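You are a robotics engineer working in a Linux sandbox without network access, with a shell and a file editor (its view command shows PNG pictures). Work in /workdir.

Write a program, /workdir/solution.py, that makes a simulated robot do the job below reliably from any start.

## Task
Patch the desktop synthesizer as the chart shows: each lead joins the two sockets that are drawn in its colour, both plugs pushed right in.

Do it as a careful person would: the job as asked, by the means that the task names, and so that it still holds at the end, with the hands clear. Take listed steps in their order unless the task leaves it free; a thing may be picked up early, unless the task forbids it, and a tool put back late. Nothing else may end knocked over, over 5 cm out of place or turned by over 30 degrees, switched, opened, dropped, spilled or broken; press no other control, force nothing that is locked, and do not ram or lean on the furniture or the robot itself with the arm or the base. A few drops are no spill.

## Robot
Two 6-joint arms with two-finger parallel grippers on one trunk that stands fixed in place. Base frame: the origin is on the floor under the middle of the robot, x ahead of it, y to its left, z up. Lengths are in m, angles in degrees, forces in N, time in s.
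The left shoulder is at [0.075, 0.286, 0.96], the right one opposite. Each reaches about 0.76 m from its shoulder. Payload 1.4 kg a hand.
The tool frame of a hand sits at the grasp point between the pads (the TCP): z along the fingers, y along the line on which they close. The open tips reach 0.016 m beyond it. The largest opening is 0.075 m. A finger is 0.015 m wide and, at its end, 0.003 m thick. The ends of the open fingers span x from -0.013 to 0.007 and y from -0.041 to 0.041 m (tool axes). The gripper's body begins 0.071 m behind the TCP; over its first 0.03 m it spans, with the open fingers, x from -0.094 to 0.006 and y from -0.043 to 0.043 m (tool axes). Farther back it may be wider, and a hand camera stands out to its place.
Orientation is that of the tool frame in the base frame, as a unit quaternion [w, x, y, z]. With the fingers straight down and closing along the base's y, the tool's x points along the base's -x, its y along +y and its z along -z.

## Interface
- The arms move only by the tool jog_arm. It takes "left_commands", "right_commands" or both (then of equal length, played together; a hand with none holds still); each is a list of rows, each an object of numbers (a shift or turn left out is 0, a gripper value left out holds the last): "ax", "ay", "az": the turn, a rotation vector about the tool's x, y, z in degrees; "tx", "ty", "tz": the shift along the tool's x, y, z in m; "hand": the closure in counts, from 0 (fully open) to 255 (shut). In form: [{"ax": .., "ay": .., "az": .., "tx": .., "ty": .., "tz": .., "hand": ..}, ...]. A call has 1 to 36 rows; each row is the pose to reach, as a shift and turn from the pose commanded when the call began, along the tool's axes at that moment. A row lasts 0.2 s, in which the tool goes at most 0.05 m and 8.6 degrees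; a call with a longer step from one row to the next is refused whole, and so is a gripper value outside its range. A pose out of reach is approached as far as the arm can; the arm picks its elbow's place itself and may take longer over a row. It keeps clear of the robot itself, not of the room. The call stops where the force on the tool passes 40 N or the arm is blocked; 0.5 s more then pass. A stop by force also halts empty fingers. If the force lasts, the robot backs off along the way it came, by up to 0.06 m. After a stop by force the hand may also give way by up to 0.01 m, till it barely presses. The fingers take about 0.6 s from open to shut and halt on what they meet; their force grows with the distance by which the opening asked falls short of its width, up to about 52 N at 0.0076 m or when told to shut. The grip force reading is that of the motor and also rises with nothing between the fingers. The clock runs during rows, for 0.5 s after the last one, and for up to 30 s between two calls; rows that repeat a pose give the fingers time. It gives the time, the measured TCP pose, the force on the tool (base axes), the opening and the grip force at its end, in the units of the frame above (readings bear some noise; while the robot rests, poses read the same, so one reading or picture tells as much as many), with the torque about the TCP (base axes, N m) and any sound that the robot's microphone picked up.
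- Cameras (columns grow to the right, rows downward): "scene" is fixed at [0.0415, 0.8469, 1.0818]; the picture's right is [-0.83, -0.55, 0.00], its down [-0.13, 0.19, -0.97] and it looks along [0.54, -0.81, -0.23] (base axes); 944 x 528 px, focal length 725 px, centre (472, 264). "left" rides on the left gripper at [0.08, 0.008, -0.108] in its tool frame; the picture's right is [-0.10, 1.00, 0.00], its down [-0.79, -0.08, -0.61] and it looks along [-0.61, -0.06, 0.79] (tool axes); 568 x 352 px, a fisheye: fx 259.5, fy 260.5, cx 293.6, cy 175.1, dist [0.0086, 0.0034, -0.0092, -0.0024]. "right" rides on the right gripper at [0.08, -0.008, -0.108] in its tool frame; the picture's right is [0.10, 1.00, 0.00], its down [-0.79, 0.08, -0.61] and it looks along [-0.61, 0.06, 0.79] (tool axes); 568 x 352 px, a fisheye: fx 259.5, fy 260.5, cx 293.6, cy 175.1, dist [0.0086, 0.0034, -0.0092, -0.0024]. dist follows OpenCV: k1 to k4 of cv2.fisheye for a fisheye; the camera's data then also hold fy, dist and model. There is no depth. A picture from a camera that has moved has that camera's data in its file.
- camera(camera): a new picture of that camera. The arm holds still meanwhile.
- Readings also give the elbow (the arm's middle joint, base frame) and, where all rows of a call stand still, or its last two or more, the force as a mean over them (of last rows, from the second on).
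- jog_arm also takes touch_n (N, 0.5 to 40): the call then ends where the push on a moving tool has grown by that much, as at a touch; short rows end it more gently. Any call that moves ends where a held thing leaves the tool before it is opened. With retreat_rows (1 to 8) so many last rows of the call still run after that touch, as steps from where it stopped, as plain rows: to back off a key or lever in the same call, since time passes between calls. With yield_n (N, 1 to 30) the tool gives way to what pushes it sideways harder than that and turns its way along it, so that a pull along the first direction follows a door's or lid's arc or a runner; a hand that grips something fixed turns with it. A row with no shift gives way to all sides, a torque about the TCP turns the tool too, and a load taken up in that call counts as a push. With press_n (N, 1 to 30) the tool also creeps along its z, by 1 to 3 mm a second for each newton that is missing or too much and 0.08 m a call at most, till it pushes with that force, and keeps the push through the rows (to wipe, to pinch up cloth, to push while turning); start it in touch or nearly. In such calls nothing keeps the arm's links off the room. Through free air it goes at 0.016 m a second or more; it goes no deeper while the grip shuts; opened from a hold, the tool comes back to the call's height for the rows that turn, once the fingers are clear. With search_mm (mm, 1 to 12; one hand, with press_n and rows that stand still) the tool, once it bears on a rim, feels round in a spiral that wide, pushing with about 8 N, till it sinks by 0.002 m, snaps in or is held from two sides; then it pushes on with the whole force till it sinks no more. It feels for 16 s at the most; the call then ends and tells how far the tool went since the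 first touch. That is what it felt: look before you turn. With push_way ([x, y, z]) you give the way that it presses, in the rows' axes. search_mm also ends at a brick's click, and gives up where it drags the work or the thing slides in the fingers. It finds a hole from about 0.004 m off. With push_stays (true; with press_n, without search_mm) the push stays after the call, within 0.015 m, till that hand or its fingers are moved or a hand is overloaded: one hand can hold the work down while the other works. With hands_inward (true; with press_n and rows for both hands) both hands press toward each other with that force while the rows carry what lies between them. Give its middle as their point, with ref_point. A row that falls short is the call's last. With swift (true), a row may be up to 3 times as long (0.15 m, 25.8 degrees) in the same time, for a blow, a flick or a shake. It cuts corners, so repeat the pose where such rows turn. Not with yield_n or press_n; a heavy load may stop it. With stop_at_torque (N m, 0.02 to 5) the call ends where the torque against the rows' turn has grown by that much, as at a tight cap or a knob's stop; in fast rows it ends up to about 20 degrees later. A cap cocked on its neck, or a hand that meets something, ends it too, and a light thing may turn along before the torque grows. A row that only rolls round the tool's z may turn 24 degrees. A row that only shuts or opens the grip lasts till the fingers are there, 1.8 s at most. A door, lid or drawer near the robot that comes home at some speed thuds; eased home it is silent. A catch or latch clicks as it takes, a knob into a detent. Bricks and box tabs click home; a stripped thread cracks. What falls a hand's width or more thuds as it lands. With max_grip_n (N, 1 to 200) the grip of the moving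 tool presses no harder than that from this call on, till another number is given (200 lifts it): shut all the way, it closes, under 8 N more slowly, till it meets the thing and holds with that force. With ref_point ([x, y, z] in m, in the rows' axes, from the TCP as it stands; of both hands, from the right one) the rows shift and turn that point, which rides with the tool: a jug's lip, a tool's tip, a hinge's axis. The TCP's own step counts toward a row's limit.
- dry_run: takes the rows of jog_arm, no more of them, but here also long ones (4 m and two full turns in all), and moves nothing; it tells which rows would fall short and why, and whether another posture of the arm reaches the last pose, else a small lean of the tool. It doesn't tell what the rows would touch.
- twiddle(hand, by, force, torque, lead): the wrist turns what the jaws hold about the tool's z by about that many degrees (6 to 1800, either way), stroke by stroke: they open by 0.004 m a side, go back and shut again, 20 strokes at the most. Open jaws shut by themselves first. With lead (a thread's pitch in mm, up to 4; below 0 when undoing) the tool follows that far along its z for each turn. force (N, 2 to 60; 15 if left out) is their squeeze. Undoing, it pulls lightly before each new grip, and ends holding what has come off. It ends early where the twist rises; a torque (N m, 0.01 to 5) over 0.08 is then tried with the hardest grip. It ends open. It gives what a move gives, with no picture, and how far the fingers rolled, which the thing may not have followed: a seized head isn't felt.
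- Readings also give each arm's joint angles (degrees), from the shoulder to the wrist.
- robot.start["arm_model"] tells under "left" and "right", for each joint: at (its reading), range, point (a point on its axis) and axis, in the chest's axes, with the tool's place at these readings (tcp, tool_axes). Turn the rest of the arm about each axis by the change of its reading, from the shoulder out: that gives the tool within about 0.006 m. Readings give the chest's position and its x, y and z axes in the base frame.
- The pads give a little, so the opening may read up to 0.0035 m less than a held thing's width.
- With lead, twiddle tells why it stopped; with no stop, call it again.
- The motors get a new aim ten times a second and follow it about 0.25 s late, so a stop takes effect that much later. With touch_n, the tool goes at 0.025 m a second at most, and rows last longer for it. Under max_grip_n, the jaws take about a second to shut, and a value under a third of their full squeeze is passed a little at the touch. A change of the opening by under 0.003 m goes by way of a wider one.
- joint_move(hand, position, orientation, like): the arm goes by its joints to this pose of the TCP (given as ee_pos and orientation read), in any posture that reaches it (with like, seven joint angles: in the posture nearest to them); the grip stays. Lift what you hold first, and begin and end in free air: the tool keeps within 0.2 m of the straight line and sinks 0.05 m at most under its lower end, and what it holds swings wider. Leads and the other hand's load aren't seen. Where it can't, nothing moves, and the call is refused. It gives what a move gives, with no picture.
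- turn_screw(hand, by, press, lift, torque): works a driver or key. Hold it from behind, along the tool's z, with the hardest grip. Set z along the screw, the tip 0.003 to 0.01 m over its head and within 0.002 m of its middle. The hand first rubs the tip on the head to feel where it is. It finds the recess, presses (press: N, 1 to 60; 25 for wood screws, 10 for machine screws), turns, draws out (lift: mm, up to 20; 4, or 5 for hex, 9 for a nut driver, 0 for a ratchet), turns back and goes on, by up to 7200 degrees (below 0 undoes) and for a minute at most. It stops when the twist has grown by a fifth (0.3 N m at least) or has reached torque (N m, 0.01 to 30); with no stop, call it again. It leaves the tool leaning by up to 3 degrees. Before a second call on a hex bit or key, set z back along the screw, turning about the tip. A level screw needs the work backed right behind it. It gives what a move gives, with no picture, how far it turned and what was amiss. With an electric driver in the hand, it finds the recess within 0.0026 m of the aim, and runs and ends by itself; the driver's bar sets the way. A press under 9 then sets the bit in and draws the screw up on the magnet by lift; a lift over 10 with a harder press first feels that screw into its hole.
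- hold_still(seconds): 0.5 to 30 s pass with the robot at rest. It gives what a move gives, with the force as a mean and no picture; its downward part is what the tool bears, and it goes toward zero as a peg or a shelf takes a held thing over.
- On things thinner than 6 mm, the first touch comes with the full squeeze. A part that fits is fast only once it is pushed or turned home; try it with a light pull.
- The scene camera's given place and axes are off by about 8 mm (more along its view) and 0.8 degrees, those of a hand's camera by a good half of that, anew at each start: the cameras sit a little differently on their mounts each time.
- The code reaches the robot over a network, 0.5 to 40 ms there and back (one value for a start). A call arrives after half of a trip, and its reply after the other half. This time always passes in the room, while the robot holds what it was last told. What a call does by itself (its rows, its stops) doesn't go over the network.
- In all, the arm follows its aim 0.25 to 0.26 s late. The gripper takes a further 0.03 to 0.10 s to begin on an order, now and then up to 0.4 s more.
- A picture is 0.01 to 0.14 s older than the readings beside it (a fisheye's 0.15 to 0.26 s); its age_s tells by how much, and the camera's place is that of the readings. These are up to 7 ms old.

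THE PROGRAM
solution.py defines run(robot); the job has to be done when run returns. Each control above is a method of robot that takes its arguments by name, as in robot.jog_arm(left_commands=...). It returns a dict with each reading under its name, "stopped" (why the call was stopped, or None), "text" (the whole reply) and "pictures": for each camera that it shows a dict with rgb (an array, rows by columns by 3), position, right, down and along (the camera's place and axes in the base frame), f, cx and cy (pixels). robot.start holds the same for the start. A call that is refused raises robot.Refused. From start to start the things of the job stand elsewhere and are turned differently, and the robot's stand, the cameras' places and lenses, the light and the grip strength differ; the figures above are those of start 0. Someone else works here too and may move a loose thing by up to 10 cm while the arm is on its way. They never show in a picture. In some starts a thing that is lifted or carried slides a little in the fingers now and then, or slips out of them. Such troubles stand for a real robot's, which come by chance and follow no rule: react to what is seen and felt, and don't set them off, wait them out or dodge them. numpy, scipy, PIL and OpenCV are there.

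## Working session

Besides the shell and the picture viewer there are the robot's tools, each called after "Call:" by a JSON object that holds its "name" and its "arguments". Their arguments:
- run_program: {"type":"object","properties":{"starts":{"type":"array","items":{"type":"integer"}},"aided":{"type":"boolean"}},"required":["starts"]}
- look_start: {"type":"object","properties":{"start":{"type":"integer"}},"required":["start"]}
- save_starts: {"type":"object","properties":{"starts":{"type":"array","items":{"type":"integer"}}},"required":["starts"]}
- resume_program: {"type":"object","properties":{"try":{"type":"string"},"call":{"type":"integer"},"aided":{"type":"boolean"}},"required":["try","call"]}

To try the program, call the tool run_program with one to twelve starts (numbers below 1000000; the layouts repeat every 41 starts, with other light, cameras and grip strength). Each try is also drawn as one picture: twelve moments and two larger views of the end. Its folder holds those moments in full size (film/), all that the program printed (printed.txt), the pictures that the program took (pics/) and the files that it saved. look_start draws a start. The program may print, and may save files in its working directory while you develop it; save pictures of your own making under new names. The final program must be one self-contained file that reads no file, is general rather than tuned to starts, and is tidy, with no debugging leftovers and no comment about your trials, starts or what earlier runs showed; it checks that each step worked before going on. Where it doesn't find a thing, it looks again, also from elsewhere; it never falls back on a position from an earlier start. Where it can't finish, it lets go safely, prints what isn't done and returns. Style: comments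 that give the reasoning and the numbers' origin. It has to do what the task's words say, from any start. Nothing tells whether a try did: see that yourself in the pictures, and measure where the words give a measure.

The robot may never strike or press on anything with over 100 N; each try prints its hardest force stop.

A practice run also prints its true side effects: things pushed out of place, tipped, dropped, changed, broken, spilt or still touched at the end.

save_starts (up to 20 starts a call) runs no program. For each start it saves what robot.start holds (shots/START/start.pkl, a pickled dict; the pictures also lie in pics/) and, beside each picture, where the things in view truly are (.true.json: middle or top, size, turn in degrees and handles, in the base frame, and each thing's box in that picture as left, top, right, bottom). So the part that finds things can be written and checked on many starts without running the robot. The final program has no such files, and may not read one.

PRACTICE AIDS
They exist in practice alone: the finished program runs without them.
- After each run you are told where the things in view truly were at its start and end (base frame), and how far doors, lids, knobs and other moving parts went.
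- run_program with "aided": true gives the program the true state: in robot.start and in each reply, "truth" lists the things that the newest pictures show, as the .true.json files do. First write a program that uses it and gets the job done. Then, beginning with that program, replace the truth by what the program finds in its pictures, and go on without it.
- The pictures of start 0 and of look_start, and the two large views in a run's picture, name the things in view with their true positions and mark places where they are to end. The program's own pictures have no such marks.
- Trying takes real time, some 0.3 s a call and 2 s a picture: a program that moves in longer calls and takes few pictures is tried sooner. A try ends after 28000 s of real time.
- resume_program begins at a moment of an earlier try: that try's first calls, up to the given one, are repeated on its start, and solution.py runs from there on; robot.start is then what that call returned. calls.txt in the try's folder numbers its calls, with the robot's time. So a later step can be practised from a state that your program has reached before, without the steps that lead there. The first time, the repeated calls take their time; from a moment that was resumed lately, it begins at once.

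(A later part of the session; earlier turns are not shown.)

```bash
cd /workdir; cat src/f_job.py
```

```text
# ---------------------------------------------------------------- the job

NARROW = 0.022       # opening round a plug: its neighbours may lie only 25 mm beside it
# Where a lying plug's middle is in the tool frame, with the fingertips on the table.
LYING = np.array([-0.001, 0.0, 0.016 - RADIUS])
PIVOT = np.array([-0.009, 0.0, 0.011])      # in a light grip it turns about this point of the pads
# Where it then sits once it has been brushed upright against a cheek.
UPRIGHT = np.array([-0.008, 0.0, 0.015, 30 * DEG, 0.0])
SPREAD = np.array([0.004, 0.001, 0.005, 8 * DEG, 2.5 * DEG])
STAND = (0.2, 0.83)      # x and z of the front edge of the robot's stand, with 3 cm to spare
# Corners of the fingers (slightly open), of the gripper's body and of the camera, tool frame.
HAND = np.array([(x, s * y, z) for back, y, z in ((-0.008, 0.014, 0.015), (-0.028, 0.022, -0.005),
                                                  (-0.048, 0.033, -0.025), (-0.094, 0.05, -0.071))
                 for x in (back, back / 2, 0.007) for s in (-1, 0, 1)] + [(0.09, 0, -0.09)])


class Job:
    """The leads lie flat, the sockets face up, and only the left arm reaches all of them. So
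    the right arm hands far leads over by way of the table, and the left arm tips each plug up
    between its fingers, against a cheek of the case, before it inserts it."""

    def __init__(self, robot):
        self.robot = robot
        self.left, self.right = Arm(robot, "left"), Arm(robot, "right")
        self.seated = {}                            # socket: colour of the plug in it
        self.seen = {colour: [] for colour in HUES}     # loose plugs as last seen
        self.expected = {colour: [] for colour in HUES}     # and where they were last left
        self.parked = set()

    # -- moving about

    def route(self, arm, p, R):
        """The poses on the way to one in free air, over the top of the plugs and their loops."""
        self.make_room(arm)
        p0, R0 = arm.pose()
        if np.linalg.norm(flat(p - p0)) < 0.04 and np.linalg.norm(turn_of(R @ R0.T)) < 30 * DEG:
            return [(p, R)]
        near_case = self.panel.gap(np.linspace(p0, p, 12)).min() < 0.1
        level = self.panel.table + (0.15 if near_case else 0.07)
        return self.above(arm, p0, R0, level) + self.above(arm, p, R, level) + [(p, R)]

    def travel(self, arm, p, R, opening=None):
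        arm.move(*self.route(arm, p, R), opening=opening)

    def above(self, arm, p, R, level):
        """The pose raised to that level, as a list that is empty if it needs no raising. Where
        the wrist cannot keep its attitude so high, the fingers lean outward."""
        if p[2] >= level:
            return []
        outward = np.cross(-UP, unit(flat(p - arm.points[0])))
        for z in np.linspace(level, p[2], 5):
            for lean in np.array([0, 10, 20, 30, 45]) * DEG:
                pose = np.r_[p[:2], z], turn(outward * lean) @ R
                if arm.joints_for(*pose) is not None:
                    return [pose]
        return []

    def make_room(self, arm):
        """Parks the other arm on its own side, high above the table."""
        other = self.right if arm is self.left else self.left
        if other not in self.parked:
            self.park(other)
        self.parked.discard(arm)

    def park(self, arm):
        side = np.sign(arm.points[0][1])
        p = np.array([0.30, 0.42 * side, self.panel.table + 0.28])
        rise = self.above(arm, *arm.pose(), self.panel.table + 0.2)
        arm.move(*rise, (p, hand_frame(azimuth(arm.points[0] - p), 15 * DEG)))
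        self.parked.add(arm)

    # -- looking

    def view_pose(self, arm, target, distance, swivel=0.0, lean=10 * DEG):
        """A pose from which the camera has the target just above the fingers, or None."""
        for more in np.arange(0, 61, 10) * DEG:
            R = hand_frame(azimuth(arm.points[0] - target) + swivel, lean + more)
            eye = target - R @ [-np.sin(22 * DEG), 0, np.cos(22 * DEG)] * distance
            p = eye - R @ arm.mount[1]
            if eye[0] > 0.19 and arm.joints_for(p, R) is not None:     # clear of the robot's stand
                return p, R
        return None

    def look(self, arm):
        """A picture, calibrated on the panel if that shows. Follows the panel if it was moved."""
        view = arm.picture()
        view.on_panel = arm.register(view, self.panel)
        if view.on_panel is False:
            seen = find_panel(view, self.panel.centre, 0.13, self.panel.yaw + np.arange(-30, 31, 4) * DEG)
            if seen is not None and np.abs(seen.world(SOCKETS) - self.panel.world(SOCKETS)).max() > 0.01:
                note("panel moved", seen.centre - self.panel.centre)
                self.panel = Panel(np.r_[seen.centre[:2], self.panel.centre[2]], seen.yaw)
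            elif seen is not None:
                view.on_panel = arm.register(view, self.panel, seen)
        return view

    def sockets_of(self, colour):
        return [k for k, c in self.seated.items() if c == colour]

    def note_plugs(self, view, colour):
        found = find_plugs(view, self.panel, colour, self.sockets_of(colour))
        if found:
            self.seen[colour] = found
        return found

    def overview(self, arm, target):
        """Looks at a part of the table and notes what lies there."""
        pose = self.view_pose(arm, np.r_[target[:2], self.panel.table], 0.28, lean=-12 * DEG)
        if pose is None:
            return None
        self.travel(arm, *pose, opening=OPEN)
        view = self.look(arm)
        self.map.update(view, self.panel)
        return view

    def search(self, colour):
        """Looks over the table until a loose plug of this colour shows that a hand can grip:
        first where one is expected, then round the case, then among the leads."""
        self.seen[colour], found = [], []
        round_case = [self.panel.world([x, y, 0]) for x, y in ((0, -0.13), (-0.2, -0.06), (0.2, -0.06), (0, 0.03))]
        if self.sockets_of(colour):
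            sights = [(self.left, target) for target in self.expected[colour] + round_case]
        else:
            leads = [np.array([x, y, 0]) for x, y in ((0.3, -0.15), (0.32, 0.0), (0.32, -0.33), (0.55, -0.15))]
            sights = [(self.left if t[1] > 0.05 else self.right, t) for t in self.expected[colour] + leads + round_case]
        for arm, target in sights:
            view = self.overview(arm, target)
            found = found if view is None else self.note_plugs(view, colour)
            if any(self.can_grip(*grip) for grip in self.grips(colour, found)):
                return

    def recalibrate(self, arm, view):
        """Calibrates on a view in which the panel may lie centimetres off."""
        seen = find_panel(view, self.panel.centre, 0.068, self.panel.yaw + np.arange(-9, 10, 3) * DEG,
                          np.arange(-0.04, 0.041, 0.01))
        return seen is not None and arm.register(view, self.panel, seen)

    def calibrate(self, arm, sights):
        """Views of the panel from several sides: (place on it, distance, swivel, lean)."""
        views = []
        for place, distance, swivel, lean in sights:
            pose = self.view_pose(arm, self.panel.world([*place, 0]), distance, swivel * DEG, lean * DEG)
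            if pose is None:
                continue
            self.travel(arm, *pose, opening=OPEN)
            view = arm.picture()
            if (views and arm.register(view, self.panel)) or self.recalibrate(arm, view):
                views.append(view)
        if len(views) < 2:
            raise Trouble("the %s camera does not find the panel" % arm.name)
        arm.register_fingers(views)
        arm.white = table_white(views, self.panel)
        for view in views:
            view.white = arm.white
            self.map.update(view, self.panel)

    def survey(self):
        scene = View(self.robot.start["pictures"]["scene"])
        self.panel = find_panel(scene, np.array([0.58, 0.2, 0.78]), 0.35, np.arange(-150, -29, 5) * DEG)
        scene.white = table_white([scene], self.panel)
        self.chart = read_chart(scene, self.panel)
        note("chart:", self.chart)
        self.map = TableMap(self.panel)
        self.calibrate(self.left, [((0.03, -0.04), 0.28, 0, 15), ((0.12, -0.05), 0.25, 55, 20),
                                   ((0.15, -0.11), 0.23, 0, 5), ((-0.1, -0.06), 0.25, -55, 20),
                                   ((0, -0.07), 0.21, 0, 25)])
        self.calibrate(self.right, [((0.11, -0.04), 0.30, 0, 20), ((0.14, -0.06), 0.26, -45, 15),
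                                    ((0.14, -0.03), 0.26, 40, 15), ((0.16, -0.08), 0.22, 0, 10)])
        view = self.overview(self.right, np.array([0.3, -0.15]))
        for colour in HUES:
            self.note_plugs(view, colour)
            note(colour, [(p.centre.round(3), round(azimuth(p.axis) / DEG), round(p.score, 2)) for p in self.seen[colour]])

    # -- picking up and putting down

    def hand_is_clear(self, p, R):
        """Whether the gripper at this pose keeps off the case and the plugs that stand in it."""
        points = p + HAND @ R.T
        height = points[:, 2] - self.panel.centre[2]
        if ((self.panel.gap(points) < 0.006) & (height < 0.004)).any():
            return False
        return not any(((np.linalg.norm(flat(points - self.panel.world(SOCKETS[k])), axis=1) < 0.018)
                        & (height < 0.045)).any() for k in self.seated)

    def grasp_poses(self, arm, plug, facing=1):
        """The poses that grip a lying plug, its pin toward the camera (facing 1) or away."""
        for lean in np.array([0, -8, -16, 8, 16]) * DEG:
            R = hand_frame(azimuth(plug.axis * facing), lean)
            p = plug.centre - R @ LYING + 0.006 * plug.axis[2] * unit(flat(plug.axis))
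            if (p[0] > 0.2 and self.hand_is_clear(p + UP * 0.004, R)
                    and all(arm.joints_for(p + UP * h, R, 4 * DEG) is not None for h in (0, 0.06))):
                yield p, R

    def can_grip(self, arm, plug, facing=1):
        return next(self.grasp_poses(arm, plug, facing), None) is not None

    def grasp_pose(self, arm, plug, facing=1, spare=0.002):
        """The first of them that the robot allows, with some room to spare toward its stand."""
        for p, R in self.grasp_poses(arm, plug, facing):
            if arm.allows(*self.route(arm, p + UP * 0.03, R), (p - [spare, 0, 0.007 + spare], R)):
                return p, R
        return None

    def approach_pose(self, arm, pose, plug, height):
        """The grasp pose raised; near the robot it leans back till the stand hides nothing."""
        for back in np.arange(0, 25, 6) * DEG:
            w = turn(pose[1][:, 1] * back)
            p, R = plug.centre + w @ (pose[0] - plug.centre) + UP * height, w @ pose[1]
            eye, front = p + R @ arm.mount[1], plug.centre - [0.02, 0, 0]
            if (front + (eye - front) * (STAND[1] - front[2]) / (eye[2] - front[2]))[0] > STAND[0]:
                break
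        return (p, R) if arm.joints_for(p, R) is not None else (pose[0] + UP * height, pose[1])

    def pick(self, arm, colour, plug, facing=1):
        """Closes in on a lying plug, looking at each height, and lifts it."""
        heights, looks = [0.06, 0.025, 0.008], 0
        while heights:
            self.expected[colour] = [plug.centre]
            pose = self.grasp_pose(arm, plug, facing)
            if pose is None or looks > 8:
                raise Trouble("the %s plug cannot be gripped as it lies" % colour)
            self.travel(arm, *self.approach_pose(arm, pose, plug, heights[0]), opening=NARROW)
            found = self.note_plugs(self.look(arm), colour)
            looks += 1
            if not found:
                raise Trouble("the %s plug is no longer where it was" % colour)
            before, plug = plug, min(found, key=lambda f: np.linalg.norm(f.centre - plug.centre))
            moved = np.linalg.norm(flat(plug.centre - before.centre))
            if moved > 0.015 or plug.axis @ before.axis < np.cos(20 * DEG):
                heights = [0.025, 0.008] if moved < 0.03 else [0.06, 0.025, 0.008]
            else:
                heights.pop(0)
        pose = self.grasp_pose(arm, plug, facing)
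        if pose is None:
            raise Trouble("the %s plug cannot be gripped as it lies" % colour)
        # The soft arm is sent 5 mm too deep, so that the fingertips surely reach the table.
        p, R = pose
        arm.move((p - UP * 0.0055, R), step=0.01, free=False)
        arm.grip(0)
        self.seen[colour] = []
        arm.move((p + UP * 0.04, R))
        self.check_hold(arm, colour)

    def check_hold(self, arm, colour):
        """The body reads 10 mm wide in a firm grip; the cable or nothing read far less."""
        if not 0.008 < arm.opening < 0.013:
            raise Trouble("the %s hand does not hold the %s plug" % (arm.name, colour))

    def lay(self, arm, colour, hang, landing, goal):
        """Lifts the lead until its other plug hangs free, sets that down at `landing`, and pays
        the cable out on the way to the goal pose. `hang` is how far it reaches below the hand."""
        p0, R0 = arm.pose()
        level = self.panel.table + hang + 0.05
        over = np.r_[landing[:2], self.panel.table] + unit(flat(goal[1][:, 0])) * 0.05
        top = self.above(arm, over, goal[1], level)
        arm.move(*self.above(arm, p0, R0, level), step=0.02)
        arm.move(*top, step=0.015)
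        self.check_hold(arm, colour)
        self.robot.hold_still(seconds=2)
        down = self.above(arm, over, goal[1], self.panel.table + hang - 0.005)
        between = 0.45 * over + 0.55 * goal[0]
        arm.move(*down, *self.above(arm, np.r_[between[:2], goal[0][2]], goal[1], self.panel.table + 0.6 * hang),
                 goal, step=0.015)
        self.check_hold(arm, colour)

    def free_place(self, arm, colour, facing):
        """Where this arm can lay a plug so that the left hand can take it: (plug, pose)."""
        room = self.map.room(self.panel, colour)
        spots = self.map.points[::3, ::3].reshape(-1, 3)
        near = self.panel.world([CASE[0] + 0.09, -0.1, 0])
        worth = np.minimum(room(spots), 0.07) - 0.12 * np.linalg.norm(flat(spots - near), axis=1)
        for spot, way in itertools.product(spots[np.argsort(-worth)[:300]], (180, 105, -105)):
            laid = Plug(spot + UP * RADIUS, heading(way * DEG), 1)
            pose = next(self.grasp_poses(arm, laid, facing), None)
            if pose and spot[0] > 0.26 and self.can_grip(self.left, laid):
                return laid, pose
        raise Trouble("no free place for the %s lead" % colour)

    def stage(self, arm, colour, plug, facing):
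        """Brings a loose lead to where the left hand can take its plug."""
        laid, (p, R) = self.free_place(arm, colour, facing)
        ways = np.array([heading(azimuth(-laid.axis) + a) for a in np.arange(-70, 71, 10) * DEG])
        room = self.map.room(self.panel, colour)
        lanes = room(laid.centre + ways[:, None] * np.linspace(0.08, 0.24, 5)[:, None]).min(1)
        way = ways[np.argmax(np.minimum(lanes, 0.05) - 0.02 * ways @ laid.axis)]
        self.pick(arm, colour, plug, facing)
        self.lay(arm, colour, 0.335, laid.centre + 0.22 * way, (p + UP * 0.03, R))
        arm.move((p - UP * 0.001, R), step=0.01, free=False)
        arm.grip(NARROW)
        arm.move((p + UP * 0.06, R))
        self.seen[colour] = [laid]

    def grips(self, colour, plugs):
        """The ways to take one of these plugs, best first: (arm, plug, facing). A lead that is
        plugged in at one end cannot be handed over."""
        ways = [(self.left, 1)] + [(self.right, 1), (self.left, -1), (self.right, -1)] * (not self.sockets_of(colour))
        return [(arm, plug, facing) for arm, facing in ways for plug in plugs]

    def take(self, colour):
        """Gets a loose plug of this colour into the left hand, the pin toward the camera."""
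        for _ in range(4):
            for looked in (False, True):
                if looked:
                    self.search(colour)
                grip = next((g for g in self.grips(colour, self.seen[colour]) if self.grasp_pose(*g, 0.008)), None)
                if grip:
                    break
            else:
                return False
            arm, plug, facing = grip
            if arm is self.left and facing == 1:
                self.pick(arm, colour, plug)
                return True
            self.stage(arm, colour, plug, facing)
        return False

    def put_down(self, arm, colour):
        """Lays whatever the hand still holds on the free table, and lets go."""
        p, R = arm.pose()
        if arm.opening < 0.003:
            arm.grip(NARROW)
        arm.move(*self.above(arm, p, R, p[2] + 0.04), step=0.015)
        if arm.opening < 0.015:
            if self.sockets_of(colour):
                laid = self.landing_for(colour, self.sockets_of(colour)[0], 0.17)
                p, R = next(self.grasp_poses(arm, laid))
            else:
                laid, (p, R) = self.free_place(arm, colour, 1)
            self.expected[colour] = [laid.centre]
            self.travel(arm, p + UP * 0.04, R)
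            arm.move((p + UP * 0.02, R), free=False)      # an upright plug then just touches
            arm.grip(NARROW)
            arm.move((p + UP * 0.07, R))

    # -- tipping up and inserting

    def tip_up(self, colour, side):
        """Turns the held plug from across the fingers to nearly along them. The grip is eased,
        the pin's tip is set against the left (side -1) or right (1) cheek, and the hand rolls
        over it until the fingers meet the cheek too. That stop fixes the plug's angle."""
        arm = self.left

        def poses(tilt):
            """The pivot's way: so many mm beside and above the cheek's top edge, and the hand's
            lean. A cheek that is far off is reached with the fingers tilted along it."""
            for out, up, lean in ((45, 50, 22), (43, 5, 22), (38, -10, 22), (29, -12, 22), (26, -7, 19),
                                  (22, -3, 12), (18, -1, 2), (15, 0, -8), (26, 0, -8), (45, 25, 8),
                                  (45, 50, 22)):
                R = hand_frame(self.panel.yaw + (side > 0) * np.pi + side * 8 * DEG, lean * DEG)
                R = turn(self.panel.R[:, 0] * tilt) @ R
                yield self.panel.world([side * (CASE[0] + out * 1e-3), -0.058, up * 1e-3]) - R @ PIVOT, R

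        for tilt in np.arange(0, 41, 5) * DEG:
            way = list(poses(tilt))
            if all(arm.joints_for(p + 0.02 * self.panel.R[:, 1], R) is not None for p, R in way):
                break
        note("   tilt", round(tilt / DEG))
        panel = self.panel
        self.travel(arm, *way[0])
        self.look(arm)
        self.check_hold(arm, colour)
        if self.panel is not panel:
            return self.tip_up(colour, side)
        self.expected[colour] = [way[0][0]]
        arm.move(way[1])
        self.look(arm)
        arm.move(way[2])
        arm.grip(0, 1)
        # The turn takes 3 N across the pin; twice that keeps its tip from sliding up the cheek.
        J = arm.jacobian(FINGERTIP)
        push, lift = self.panel.R[:, 0] * -side @ J[:3] / STIFFNESS, np.linalg.solve(J, np.r_[UP, 0, 0, 0])
        sag = 0.0
        for (p, R), force in zip(way[3:8], (1.5, 4, 5, 6, 6)):
            goal = arm.joints_for(p, R, 0, arm.q) + force * push + sag * lift
            arm.play([*np.linspace(arm.aim, goal, 4)[1:], goal], pressing=True)
            now = arm.pose()
            sag += 0.8 * (p + R @ PIVOT - now[0] - now[1] @ PIVOT)[2]
            x, _, z = self.panel.local(now[0] + now[1] @ PIVOT) * 1e3
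            note("   reached", np.round([side * x - CASE[0] * 1e3, z], 1), round(sag * 1e3), "lean %.0f" % (np.arcsin(-now[1][2, 0]) / DEG))
        arm.grip(0)
        self.check_hold(arm, colour)
        views = []
        for poses in (way[8:10], way[10:]):
            arm.move(*poses, step=0.015)
            views.append(self.look(arm))
        held, match = find_held_plug(views, UPRIGHT, SPREAD)
        if match < 0.25 or held[3] > 46 * DEG:
            raise Trouble("the %s plug has not turned upright" % colour)
        return held

    def socket_pose(self, k, held, height, swivel=0.0):
        """The hand's pose that has the plug upright, its tip at this height over socket k."""
        R = hand_frame(self.panel.yaw - np.pi / 2 + swivel, held[3])
        R = turn(np.cross(R @ held_axis(held), -UP)) @ R
        return self.panel.world(SOCKETS[k] + UP * height) - R @ held_tip(held), R

    def swivel_for(self, k, held):
        """How far the hand turns about the plug at socket k. Near the robot the camera has to
        go aside, since even the command that makes the push must keep off the stand."""
        arm = self.left
        for swivel in np.array([0, 20, -20, 40, -40, 60, -60, 80, -80]) * DEG:
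            home = self.socket_pose(k, held, -PIN, swivel)
            q = arm.joints_for(*home, 6 * DEG)
            if q is not None and arm.joints_for(*self.socket_pose(k, held, 0.06, swivel)) is not None:
                push = -UP * 1.15 * PUSH @ arm.jacobian(held_tip(held), q)[:3] / STIFFNESS
                if arm.allows(*self.route(arm, *home), then=[q + push / 2, q + push]):
                    return swivel
        raise Trouble("socket %d is out of reach" % k)

    def landing_for(self, colour, k, reach):
        """Where the lead's other plug should come to lie: on free table, this far from socket k,
        with no standing plug in the cable's way, and pointing so that the left hand can take it."""
        room, socket = self.map.room(self.panel, colour), self.panel.world(SOCKETS[k])
        others = self.panel.world(SOCKETS[[j for j in self.seated if j != k]])
        best = (-1, None)
        for a in np.arange(-190, 11, 6) * DEG:
            way = heading(self.panel.yaw + a)
            laid = Plug(np.r_[(socket + way * reach)[:2], self.panel.table + RADIUS], way, 1)
            lane = socket + way * np.linspace(0.03, 0.12, 10)[:, None]
            clear = np.linalg.norm(flat(lane[:, None] - others), axis=-1).min(initial=0.05)
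            worth = min(room(laid.centre[None])[0], self.panel.gap(laid.centre) - 0.04, 0.08) + 0.6 * clear
            if worth > best[0] and all(self.can_grip(self.left, Plug(laid.centre, turn(UP * d) @ way, 1))
                                       for d in np.array([0, -20, 20]) * DEG):
                best = (worth, laid)
        if best[1] is None:
            raise Trouble("no free place for the %s lead" % colour)
        return best[1]

    def insert(self, colour, k, held, swivel):
        arm, panel, views = self.left, self.panel, []
        self.expected[colour] = self.expected[colour][-1:] + [panel.world(SOCKETS[k])]
        for height in (0.055, 0.03):
            self.travel(arm, *self.socket_pose(k, held, height, swivel))
            views.append(self.look(arm))
            self.check_hold(arm, colour)
            if self.panel is not panel:
                return self.insert(colour, k, held, self.swivel_for(k, held))
        # It may have slid in the fingers on the way.
        held, match = find_held_plug(views, held, SPREAD * [0.8, 1, 0.8, 0.3, 1])
        if match < 0.3:
            raise Trouble("the %s plug has turned in the fingers" % colour)
        arm.move(self.socket_pose(k, held, 0.025, swivel))
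        pin = Pin(arm, panel, k, held)
        pin.measure()
        pin.find_hole()
        pin.push_home()
        self.seated[k] = colour
        self.back_off()

    def back_off(self):
        """Lets go of a seated plug and draws the fingers back, away from its cable."""
        arm = self.left
        arm.grip(NARROW)
        p, R = arm.pose()
        arm.move((p - R[:, 2] * 0.03 + UP * 0.015, R), (p - R[:, 2] * 0.06 + UP * 0.05, R), step=0.015, free=False)
        self.look(arm)

    def plug_in(self, colour, k):
        """Seats a loose plug of this colour in socket k."""
        if not self.take(colour):
            raise Trouble("no %s plug found that can be gripped" % colour)
        fixed = self.sockets_of(colour)
        # A lead that is plugged in reaches only the nearer cheek.
        held = self.tip_up(colour, np.sign(SOCKETS[fixed[0]][0]) if fixed else 1)
        swivel = self.swivel_for(k, held)
        if not fixed:
            landing = self.landing_for(colour, k, 0.21).centre
            self.lay(self.left, colour, 0.25, landing, self.socket_pose(k, held, 0.055, swivel))
            self.expected[colour] = [landing]
        self.insert(colour, k, held, swivel)

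    def patch(self, colour):
        troubles = 0
        while troubles < 6 and len(self.sockets_of(colour)) < 2:
            try:
                self.plug_in(colour, next(k for k in self.chart[colour] if k not in self.seated))
            except Trouble:
                troubles += 1
                for arm in (self.left, self.right):
                    if arm not in self.parked:
                        self.put_down(arm, colour)
                self.seen[colour] = []

    def run(self):
        self.survey()
        for colour in sorted(self.chart, key=self.chart.get):
            self.patch(colour)
        self.park(self.left)
```

```bash
cd /workdir; cat src/e_pin.py; cat dev/newtip.py; cat dev/full.py; cat dev/tp.py
```

```text
# ---------------------------------------------------------------- a plug on its way into a socket

FINGERTIP = np.array([0.007, 0.0, 0.016])      # its corner on the camera's side, tool frame
PUSH = 20.0                                    # N; a plug that stands upright snaps in at less


def note(*words):
    print(*words)


class Pin:
    """The held plug's pin over socket k. Its tip's place is reckoned from the socket's mouth, in
    the panel's axes.

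    Seen from the tip, the arm yields 5 to 9 mm for each newton. So a force is made by adding to
    the command what that force bends the joints; the hand then keeps its attitude."""

    def __init__(self, arm, panel, k, held):
        self.arm, self.panel, self.k, self.tip = arm, panel, k, held_tip(held)
        self.J = np.kron(np.eye(2), panel.R.T) @ arm.jacobian(self.tip)
        # The way from which each joint comes. Those of shoulder and wrist that swing the tip
        # sideways come from opposite sides, so that the run-up stays near the socket.
        self.way = np.where(self.shift(-UP) < 0, -1, 1)
        self.way[4] = -self.way[0] * np.sign(self.J[:3, 0] @ self.J[:3, 4])
        p, R = arm.pose()
        self.over = arm.joints_for(p - panel.R @ self.place(), R, 0, arm.q)
        if self.over is None:
            raise Trouble("socket %d is out of reach" % k)
        self.over = self.over + self.way * PLAY      # the command that puts the tip on the mouth

    def shift(self, by, turned=(0, 0, 0)):
        return np.linalg.solve(self.J, np.r_[by, turned])

    def press(self, force, wobble=0.0, rows=2):
        """Additions to a command that press down with this force, circled by a sideways one."""
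        circle = [heading(i * np.pi / 4) * min(1, i / 3, (rows - 1 - i) / 3) for i in range(rows)]
        return (wobble * np.array(circle) - UP * force) @ self.J[:3] / STIFFNESS

    def place(self):
        p, R = self.arm.pose()
        return self.panel.local(p + R @ self.tip) - SOCKETS[self.k]

    def where(self):
        self.view = self.arm.picture()
        self.view.on_panel = self.arm.register(self.view, self.panel)
        if not 0.008 < self.arm.opening < 0.013:
            raise Trouble("the plug has left the fingers")
        return self.place()

    def hover(self, place, gain):
        """Brings the tip to a place just over the panel. The joints stick and slip by several
        millimetres, but after the same run-up they stop within 1 mm of the same place."""
        goal, lift, back = self.over + self.shift(place), self.shift(UP * 0.014), self.way * PLAY
        self.arm.play([self.arm.q + 1.5 * lift] * 2 + [goal + a * lift - b * back for a, b in (
            (1, 0), (1, 4), (1, 4), (1, 2), (1, 0), (0.66, 0), (0.33, 0), (0, 0), (0, 0))])
        at = self.where()
        self.over = self.over + gain * self.shift(place - at)
        return at

    def land(self, height, wobble):
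        start, down = self.arm.aim, self.shift(-UP * max(height, 0))
        forces = [self.press(0, 0, 1), self.press(2, 0, 1), self.press(4), self.press(5, wobble, 20 if wobble else 1)]
        self.arm.play([start + down / 2, *(start + down + np.vstack(forces))], pressing=True)
        return self.where()

    def measure(self):
        """The camera tells the way to the tip better than how far off it is; a touch on the flat
        between the rows of sockets tells that."""
        at = self.land(self.hover(np.array([0, 0.014 if self.k > 7 else -0.014, 0.008]), 1)[2], 0)
        if abs(at[2]) > 0.006:
            raise Trouble("the pin does not meet the panel where it should")
        p, R = self.arm.pose()
        sight = p + R @ self.tip - self.view.C
        sight = sight * at[2] / sight[2]
        self.tip, self.over = self.tip - sight @ R, self.over + self.shift(sight @ self.panel.R)
        note("      touch", (at * 1e3).round(1), "tip", (self.tip * 1e3).round(1))

    def find_hole(self):
        """Sets the tip down where the hole most likely is, until it drops in. With a wobble, the
        socket's funnel takes it from 2.4 mm off; each miss rules that much out."""
        places = ground_grid(np.zeros(3), 0.012, 0.0005)
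        chance = (1 + ((places[..., :2] / [0.002, 0.003]) ** 2).sum(-1)) ** -2
        for _ in range(12):
            goal = places.reshape(-1, 3)[cv2.GaussianBlur(chance, (0, 0), 3).argmax()]
            at = self.hover(goal + UP * 0.0035, 0.6)
            note("      hover", (at * 1e3).round(1), "goal", (goal * 1e3).round(1))
            if np.linalg.norm(flat(at - goal)) < 0.0022:
                at = self.land(at[2], 2)
                note("      landed", (at * 1e3).round(1))
                if at[2] < -0.0025:
                    return
                chance *= np.where(np.linalg.norm(flat(places - at), axis=-1) < 0.0024, 0.1, 1)
        raise Trouble("the pin does not find socket %d" % self.k)

    def grip_higher(self, by):
        """Leaves the plug standing in the socket and takes it farther up."""
        arm = self.arm
        p, R = arm.pose()
        arm.grip(0.017)
        arm.move((p + UP * by, R), free=False)
        arm.grip(0)
        self.tip = (p + R @ self.tip - arm.pose()[0]) @ arm.pose()[1]

    def push_home(self):
        """The pin drops in by half its length; the rest takes a push, and a plug that stands
        within some 7 degrees of upright. So the hand tries several leans until it snaps in."""
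        arm, upright = self.arm, self.arm.pose()[1]
        for lean in np.array([0, 0, -6, 6, -12, 12, 0]) * DEG:
            turned = turn_of(upright @ turn([0, -lean, 0]) @ arm.pose()[1].T) @ self.panel.R
            home = arm.q + self.shift(-UP * (PIN + self.place()[2]), turned)
            for forces in ((self.press(7), self.press(10), self.press(13, 1, 8)), (self.press(16), self.press(PUSH, 1.5, 12))):
                arm.play(home + np.vstack(forces), pressing=True)
                snapped = "snap" in arm.heard
                if snapped:
                    break
            note("      pushed", round(lean / DEG), snapped, arm.force)
            # Under load the links bend more than the readings tell, so it is eased for a look.
            arm.play([arm.q + self.press(2)[0]] * 3, pressing=True)
            at = self.where()
            fingers = at[2] + (arm.pose()[1] @ (FINGERTIP - self.tip))[2]
            note("      depth", (at * 1e3).round(1), "fingers %.1f" % (fingers * 1e3))
            if at[2] < (0.002 if snapped else 0.0008) - PIN:
                return
            if fingers < 0.002:
                self.grip_higher(PIN + at[2] + 0.004)
        raise Trouble("the plug does not go home in socket %d" % self.k)
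REAR=-0.016; P=dict(x=-0.006, lean=0, way=None)
def grasp_poses(self, arm, plug, facing=1):
    rear, dip = plug.centre + REAR * plug.axis, -plug.axis[2]
    level = plug.centre[2] - RADIUS - max(FRONT * dip, TIP * dip - 0.004)
    first = min(0, P['lean']*DEG + np.arcsin(dip))
    for lean in first + np.array([0, -8, 8, -16, 16, 24]) * DEG:
        R = hand_frame(azimuth(plug.axis * facing), lean)
        corner = np.array([0.007 if lean > 0 else -0.008, 0, 0.016])
        x = P['x'] if facing > 0 else 0.012
        z = (rear[2] - level - R[2, 0] * (x - corner[0])) / R[2, 2] + corner[2]
        p = rear - R @ [x, 0, z]
        if (p[0] > 0.2 and self.hand_is_clear(p + UP * 0.004, R)
                and all(arm.joints_for(p + UP * h, R, 4 * DEG) is not None for h in (0, 0.06))):
            yield p, R
Job.grasp_poses=grasp_poses
PIVOT = np.array([-0.007, 0.0, 0.009])
def tip_up(self, colour, side):
    arm = self.left
    W=P['way']
    def poses(tilt):
        for out, up, lean in ((52, 50, 22), (52, 5, 22), (46, -10, 22), *[w[:3] for w in W], (26, 0, 5), (45, 25, 12), (45, 50, 22)):
            R = hand_frame(self.panel.yaw + (side > 0) * np.pi + side * 8 * DEG, lean * DEG)
            R = turn(self.panel.R[:, 0] * tilt) @ R
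            yield self.panel.world([side * (CASE[0] + out * 1e-3), -0.058, up * 1e-3]) - R @ PIVOT, R
    for tilt in np.arange(0, 41, 5) * DEG:
        way = list(poses(tilt))
        if all(arm.joints_for(p + 0.02 * self.panel.R[:, 1], R) is not None for p, R in way): break
    self.travel(arm, *way[0]); self.look(arm); self.check_hold(arm, colour)
    self.expected[colour] = [way[0][0]]
    arm.move(way[1]); self.look(arm); arm.move(way[2]); arm.grip(0, P['g'])
    probe(self,self.robot,'0')
    J = arm.jacobian(FINGERTIP)
    push, lift = self.panel.R[:, 0] * -side @ J[:3] / STIFFNESS, np.linalg.solve(J, np.r_[UP, 0, 0, 0])
    down = -UP @ J[:3] / STIFFNESS
    sag = 0.0
    for (p, R), w in zip(way[3:-3], W):
        goal = arm.joints_for(p, R, 0, arm.q) + w[3] * push + w[4] * down + sag * lift
        arm.play([*np.linspace(arm.aim, goal, 4)[1:], goal], pressing=True)
        now = arm.pose()
        sag += 0.8 * (p + R @ PIVOT - now[0] - now[1] @ PIVOT)[2]
        probe(self,self.robot,'s%.0f'%(sag*1e3))
        if 'left the' in arm.heard: break
    arm.grip(0)
    self.check_hold(arm, colour)
    arm.move(*way[-3:], step=0.015)
    probe(self,self.robot,'end')
Job.tip_up=tip_up
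def experiment(robot):
    instrument(robot,STEPS,('insert',))
    Job(robot).run()
def probe(job, robot, tag, arm=None):
    arm = arm or job.left
    x0,c0=arm.x.copy(),arm.cov.copy()
    v = arm.picture(); arm.register(v, job.panel)
    p,R = arm.pose(); best=None; arm.x,arm.cov=x0,c0
    sy=things(robot,'synth')
    if sy: INFO['TP']=Panel([*sy[0]['centre'][:2],.7815],sy[0]['yaw']*DEG)
    for t in things(robot,'patch plug'):
        c=job.panel.world(INFO['TP'].local(np.array(t['centre']))); d=(c-p)@R
        if best is None or np.linalg.norm(d)<np.linalg.norm(best[0]): best=(d,t)
    lean=np.arcsin(-R[2,0])/DEG; th=best[1]['tilt']+lean; c=best[0]*1e3
    x,_,z = job.panel.local(p+R@PIVOT)*1e3
    print('  %s piv %.0f %.0f L%.0f | c %.0f %.0f %.0f th %.0f rear %.0f %.0f | op %.1f ff %.0f'%(tag,abs(x)-168,z,lean,*c,th,c[0]-16*np.sin(th*DEG),c[2]-16*np.cos(th*DEG),arm.opening*1e3,robot.last[arm.name+'_finger_force']))
```

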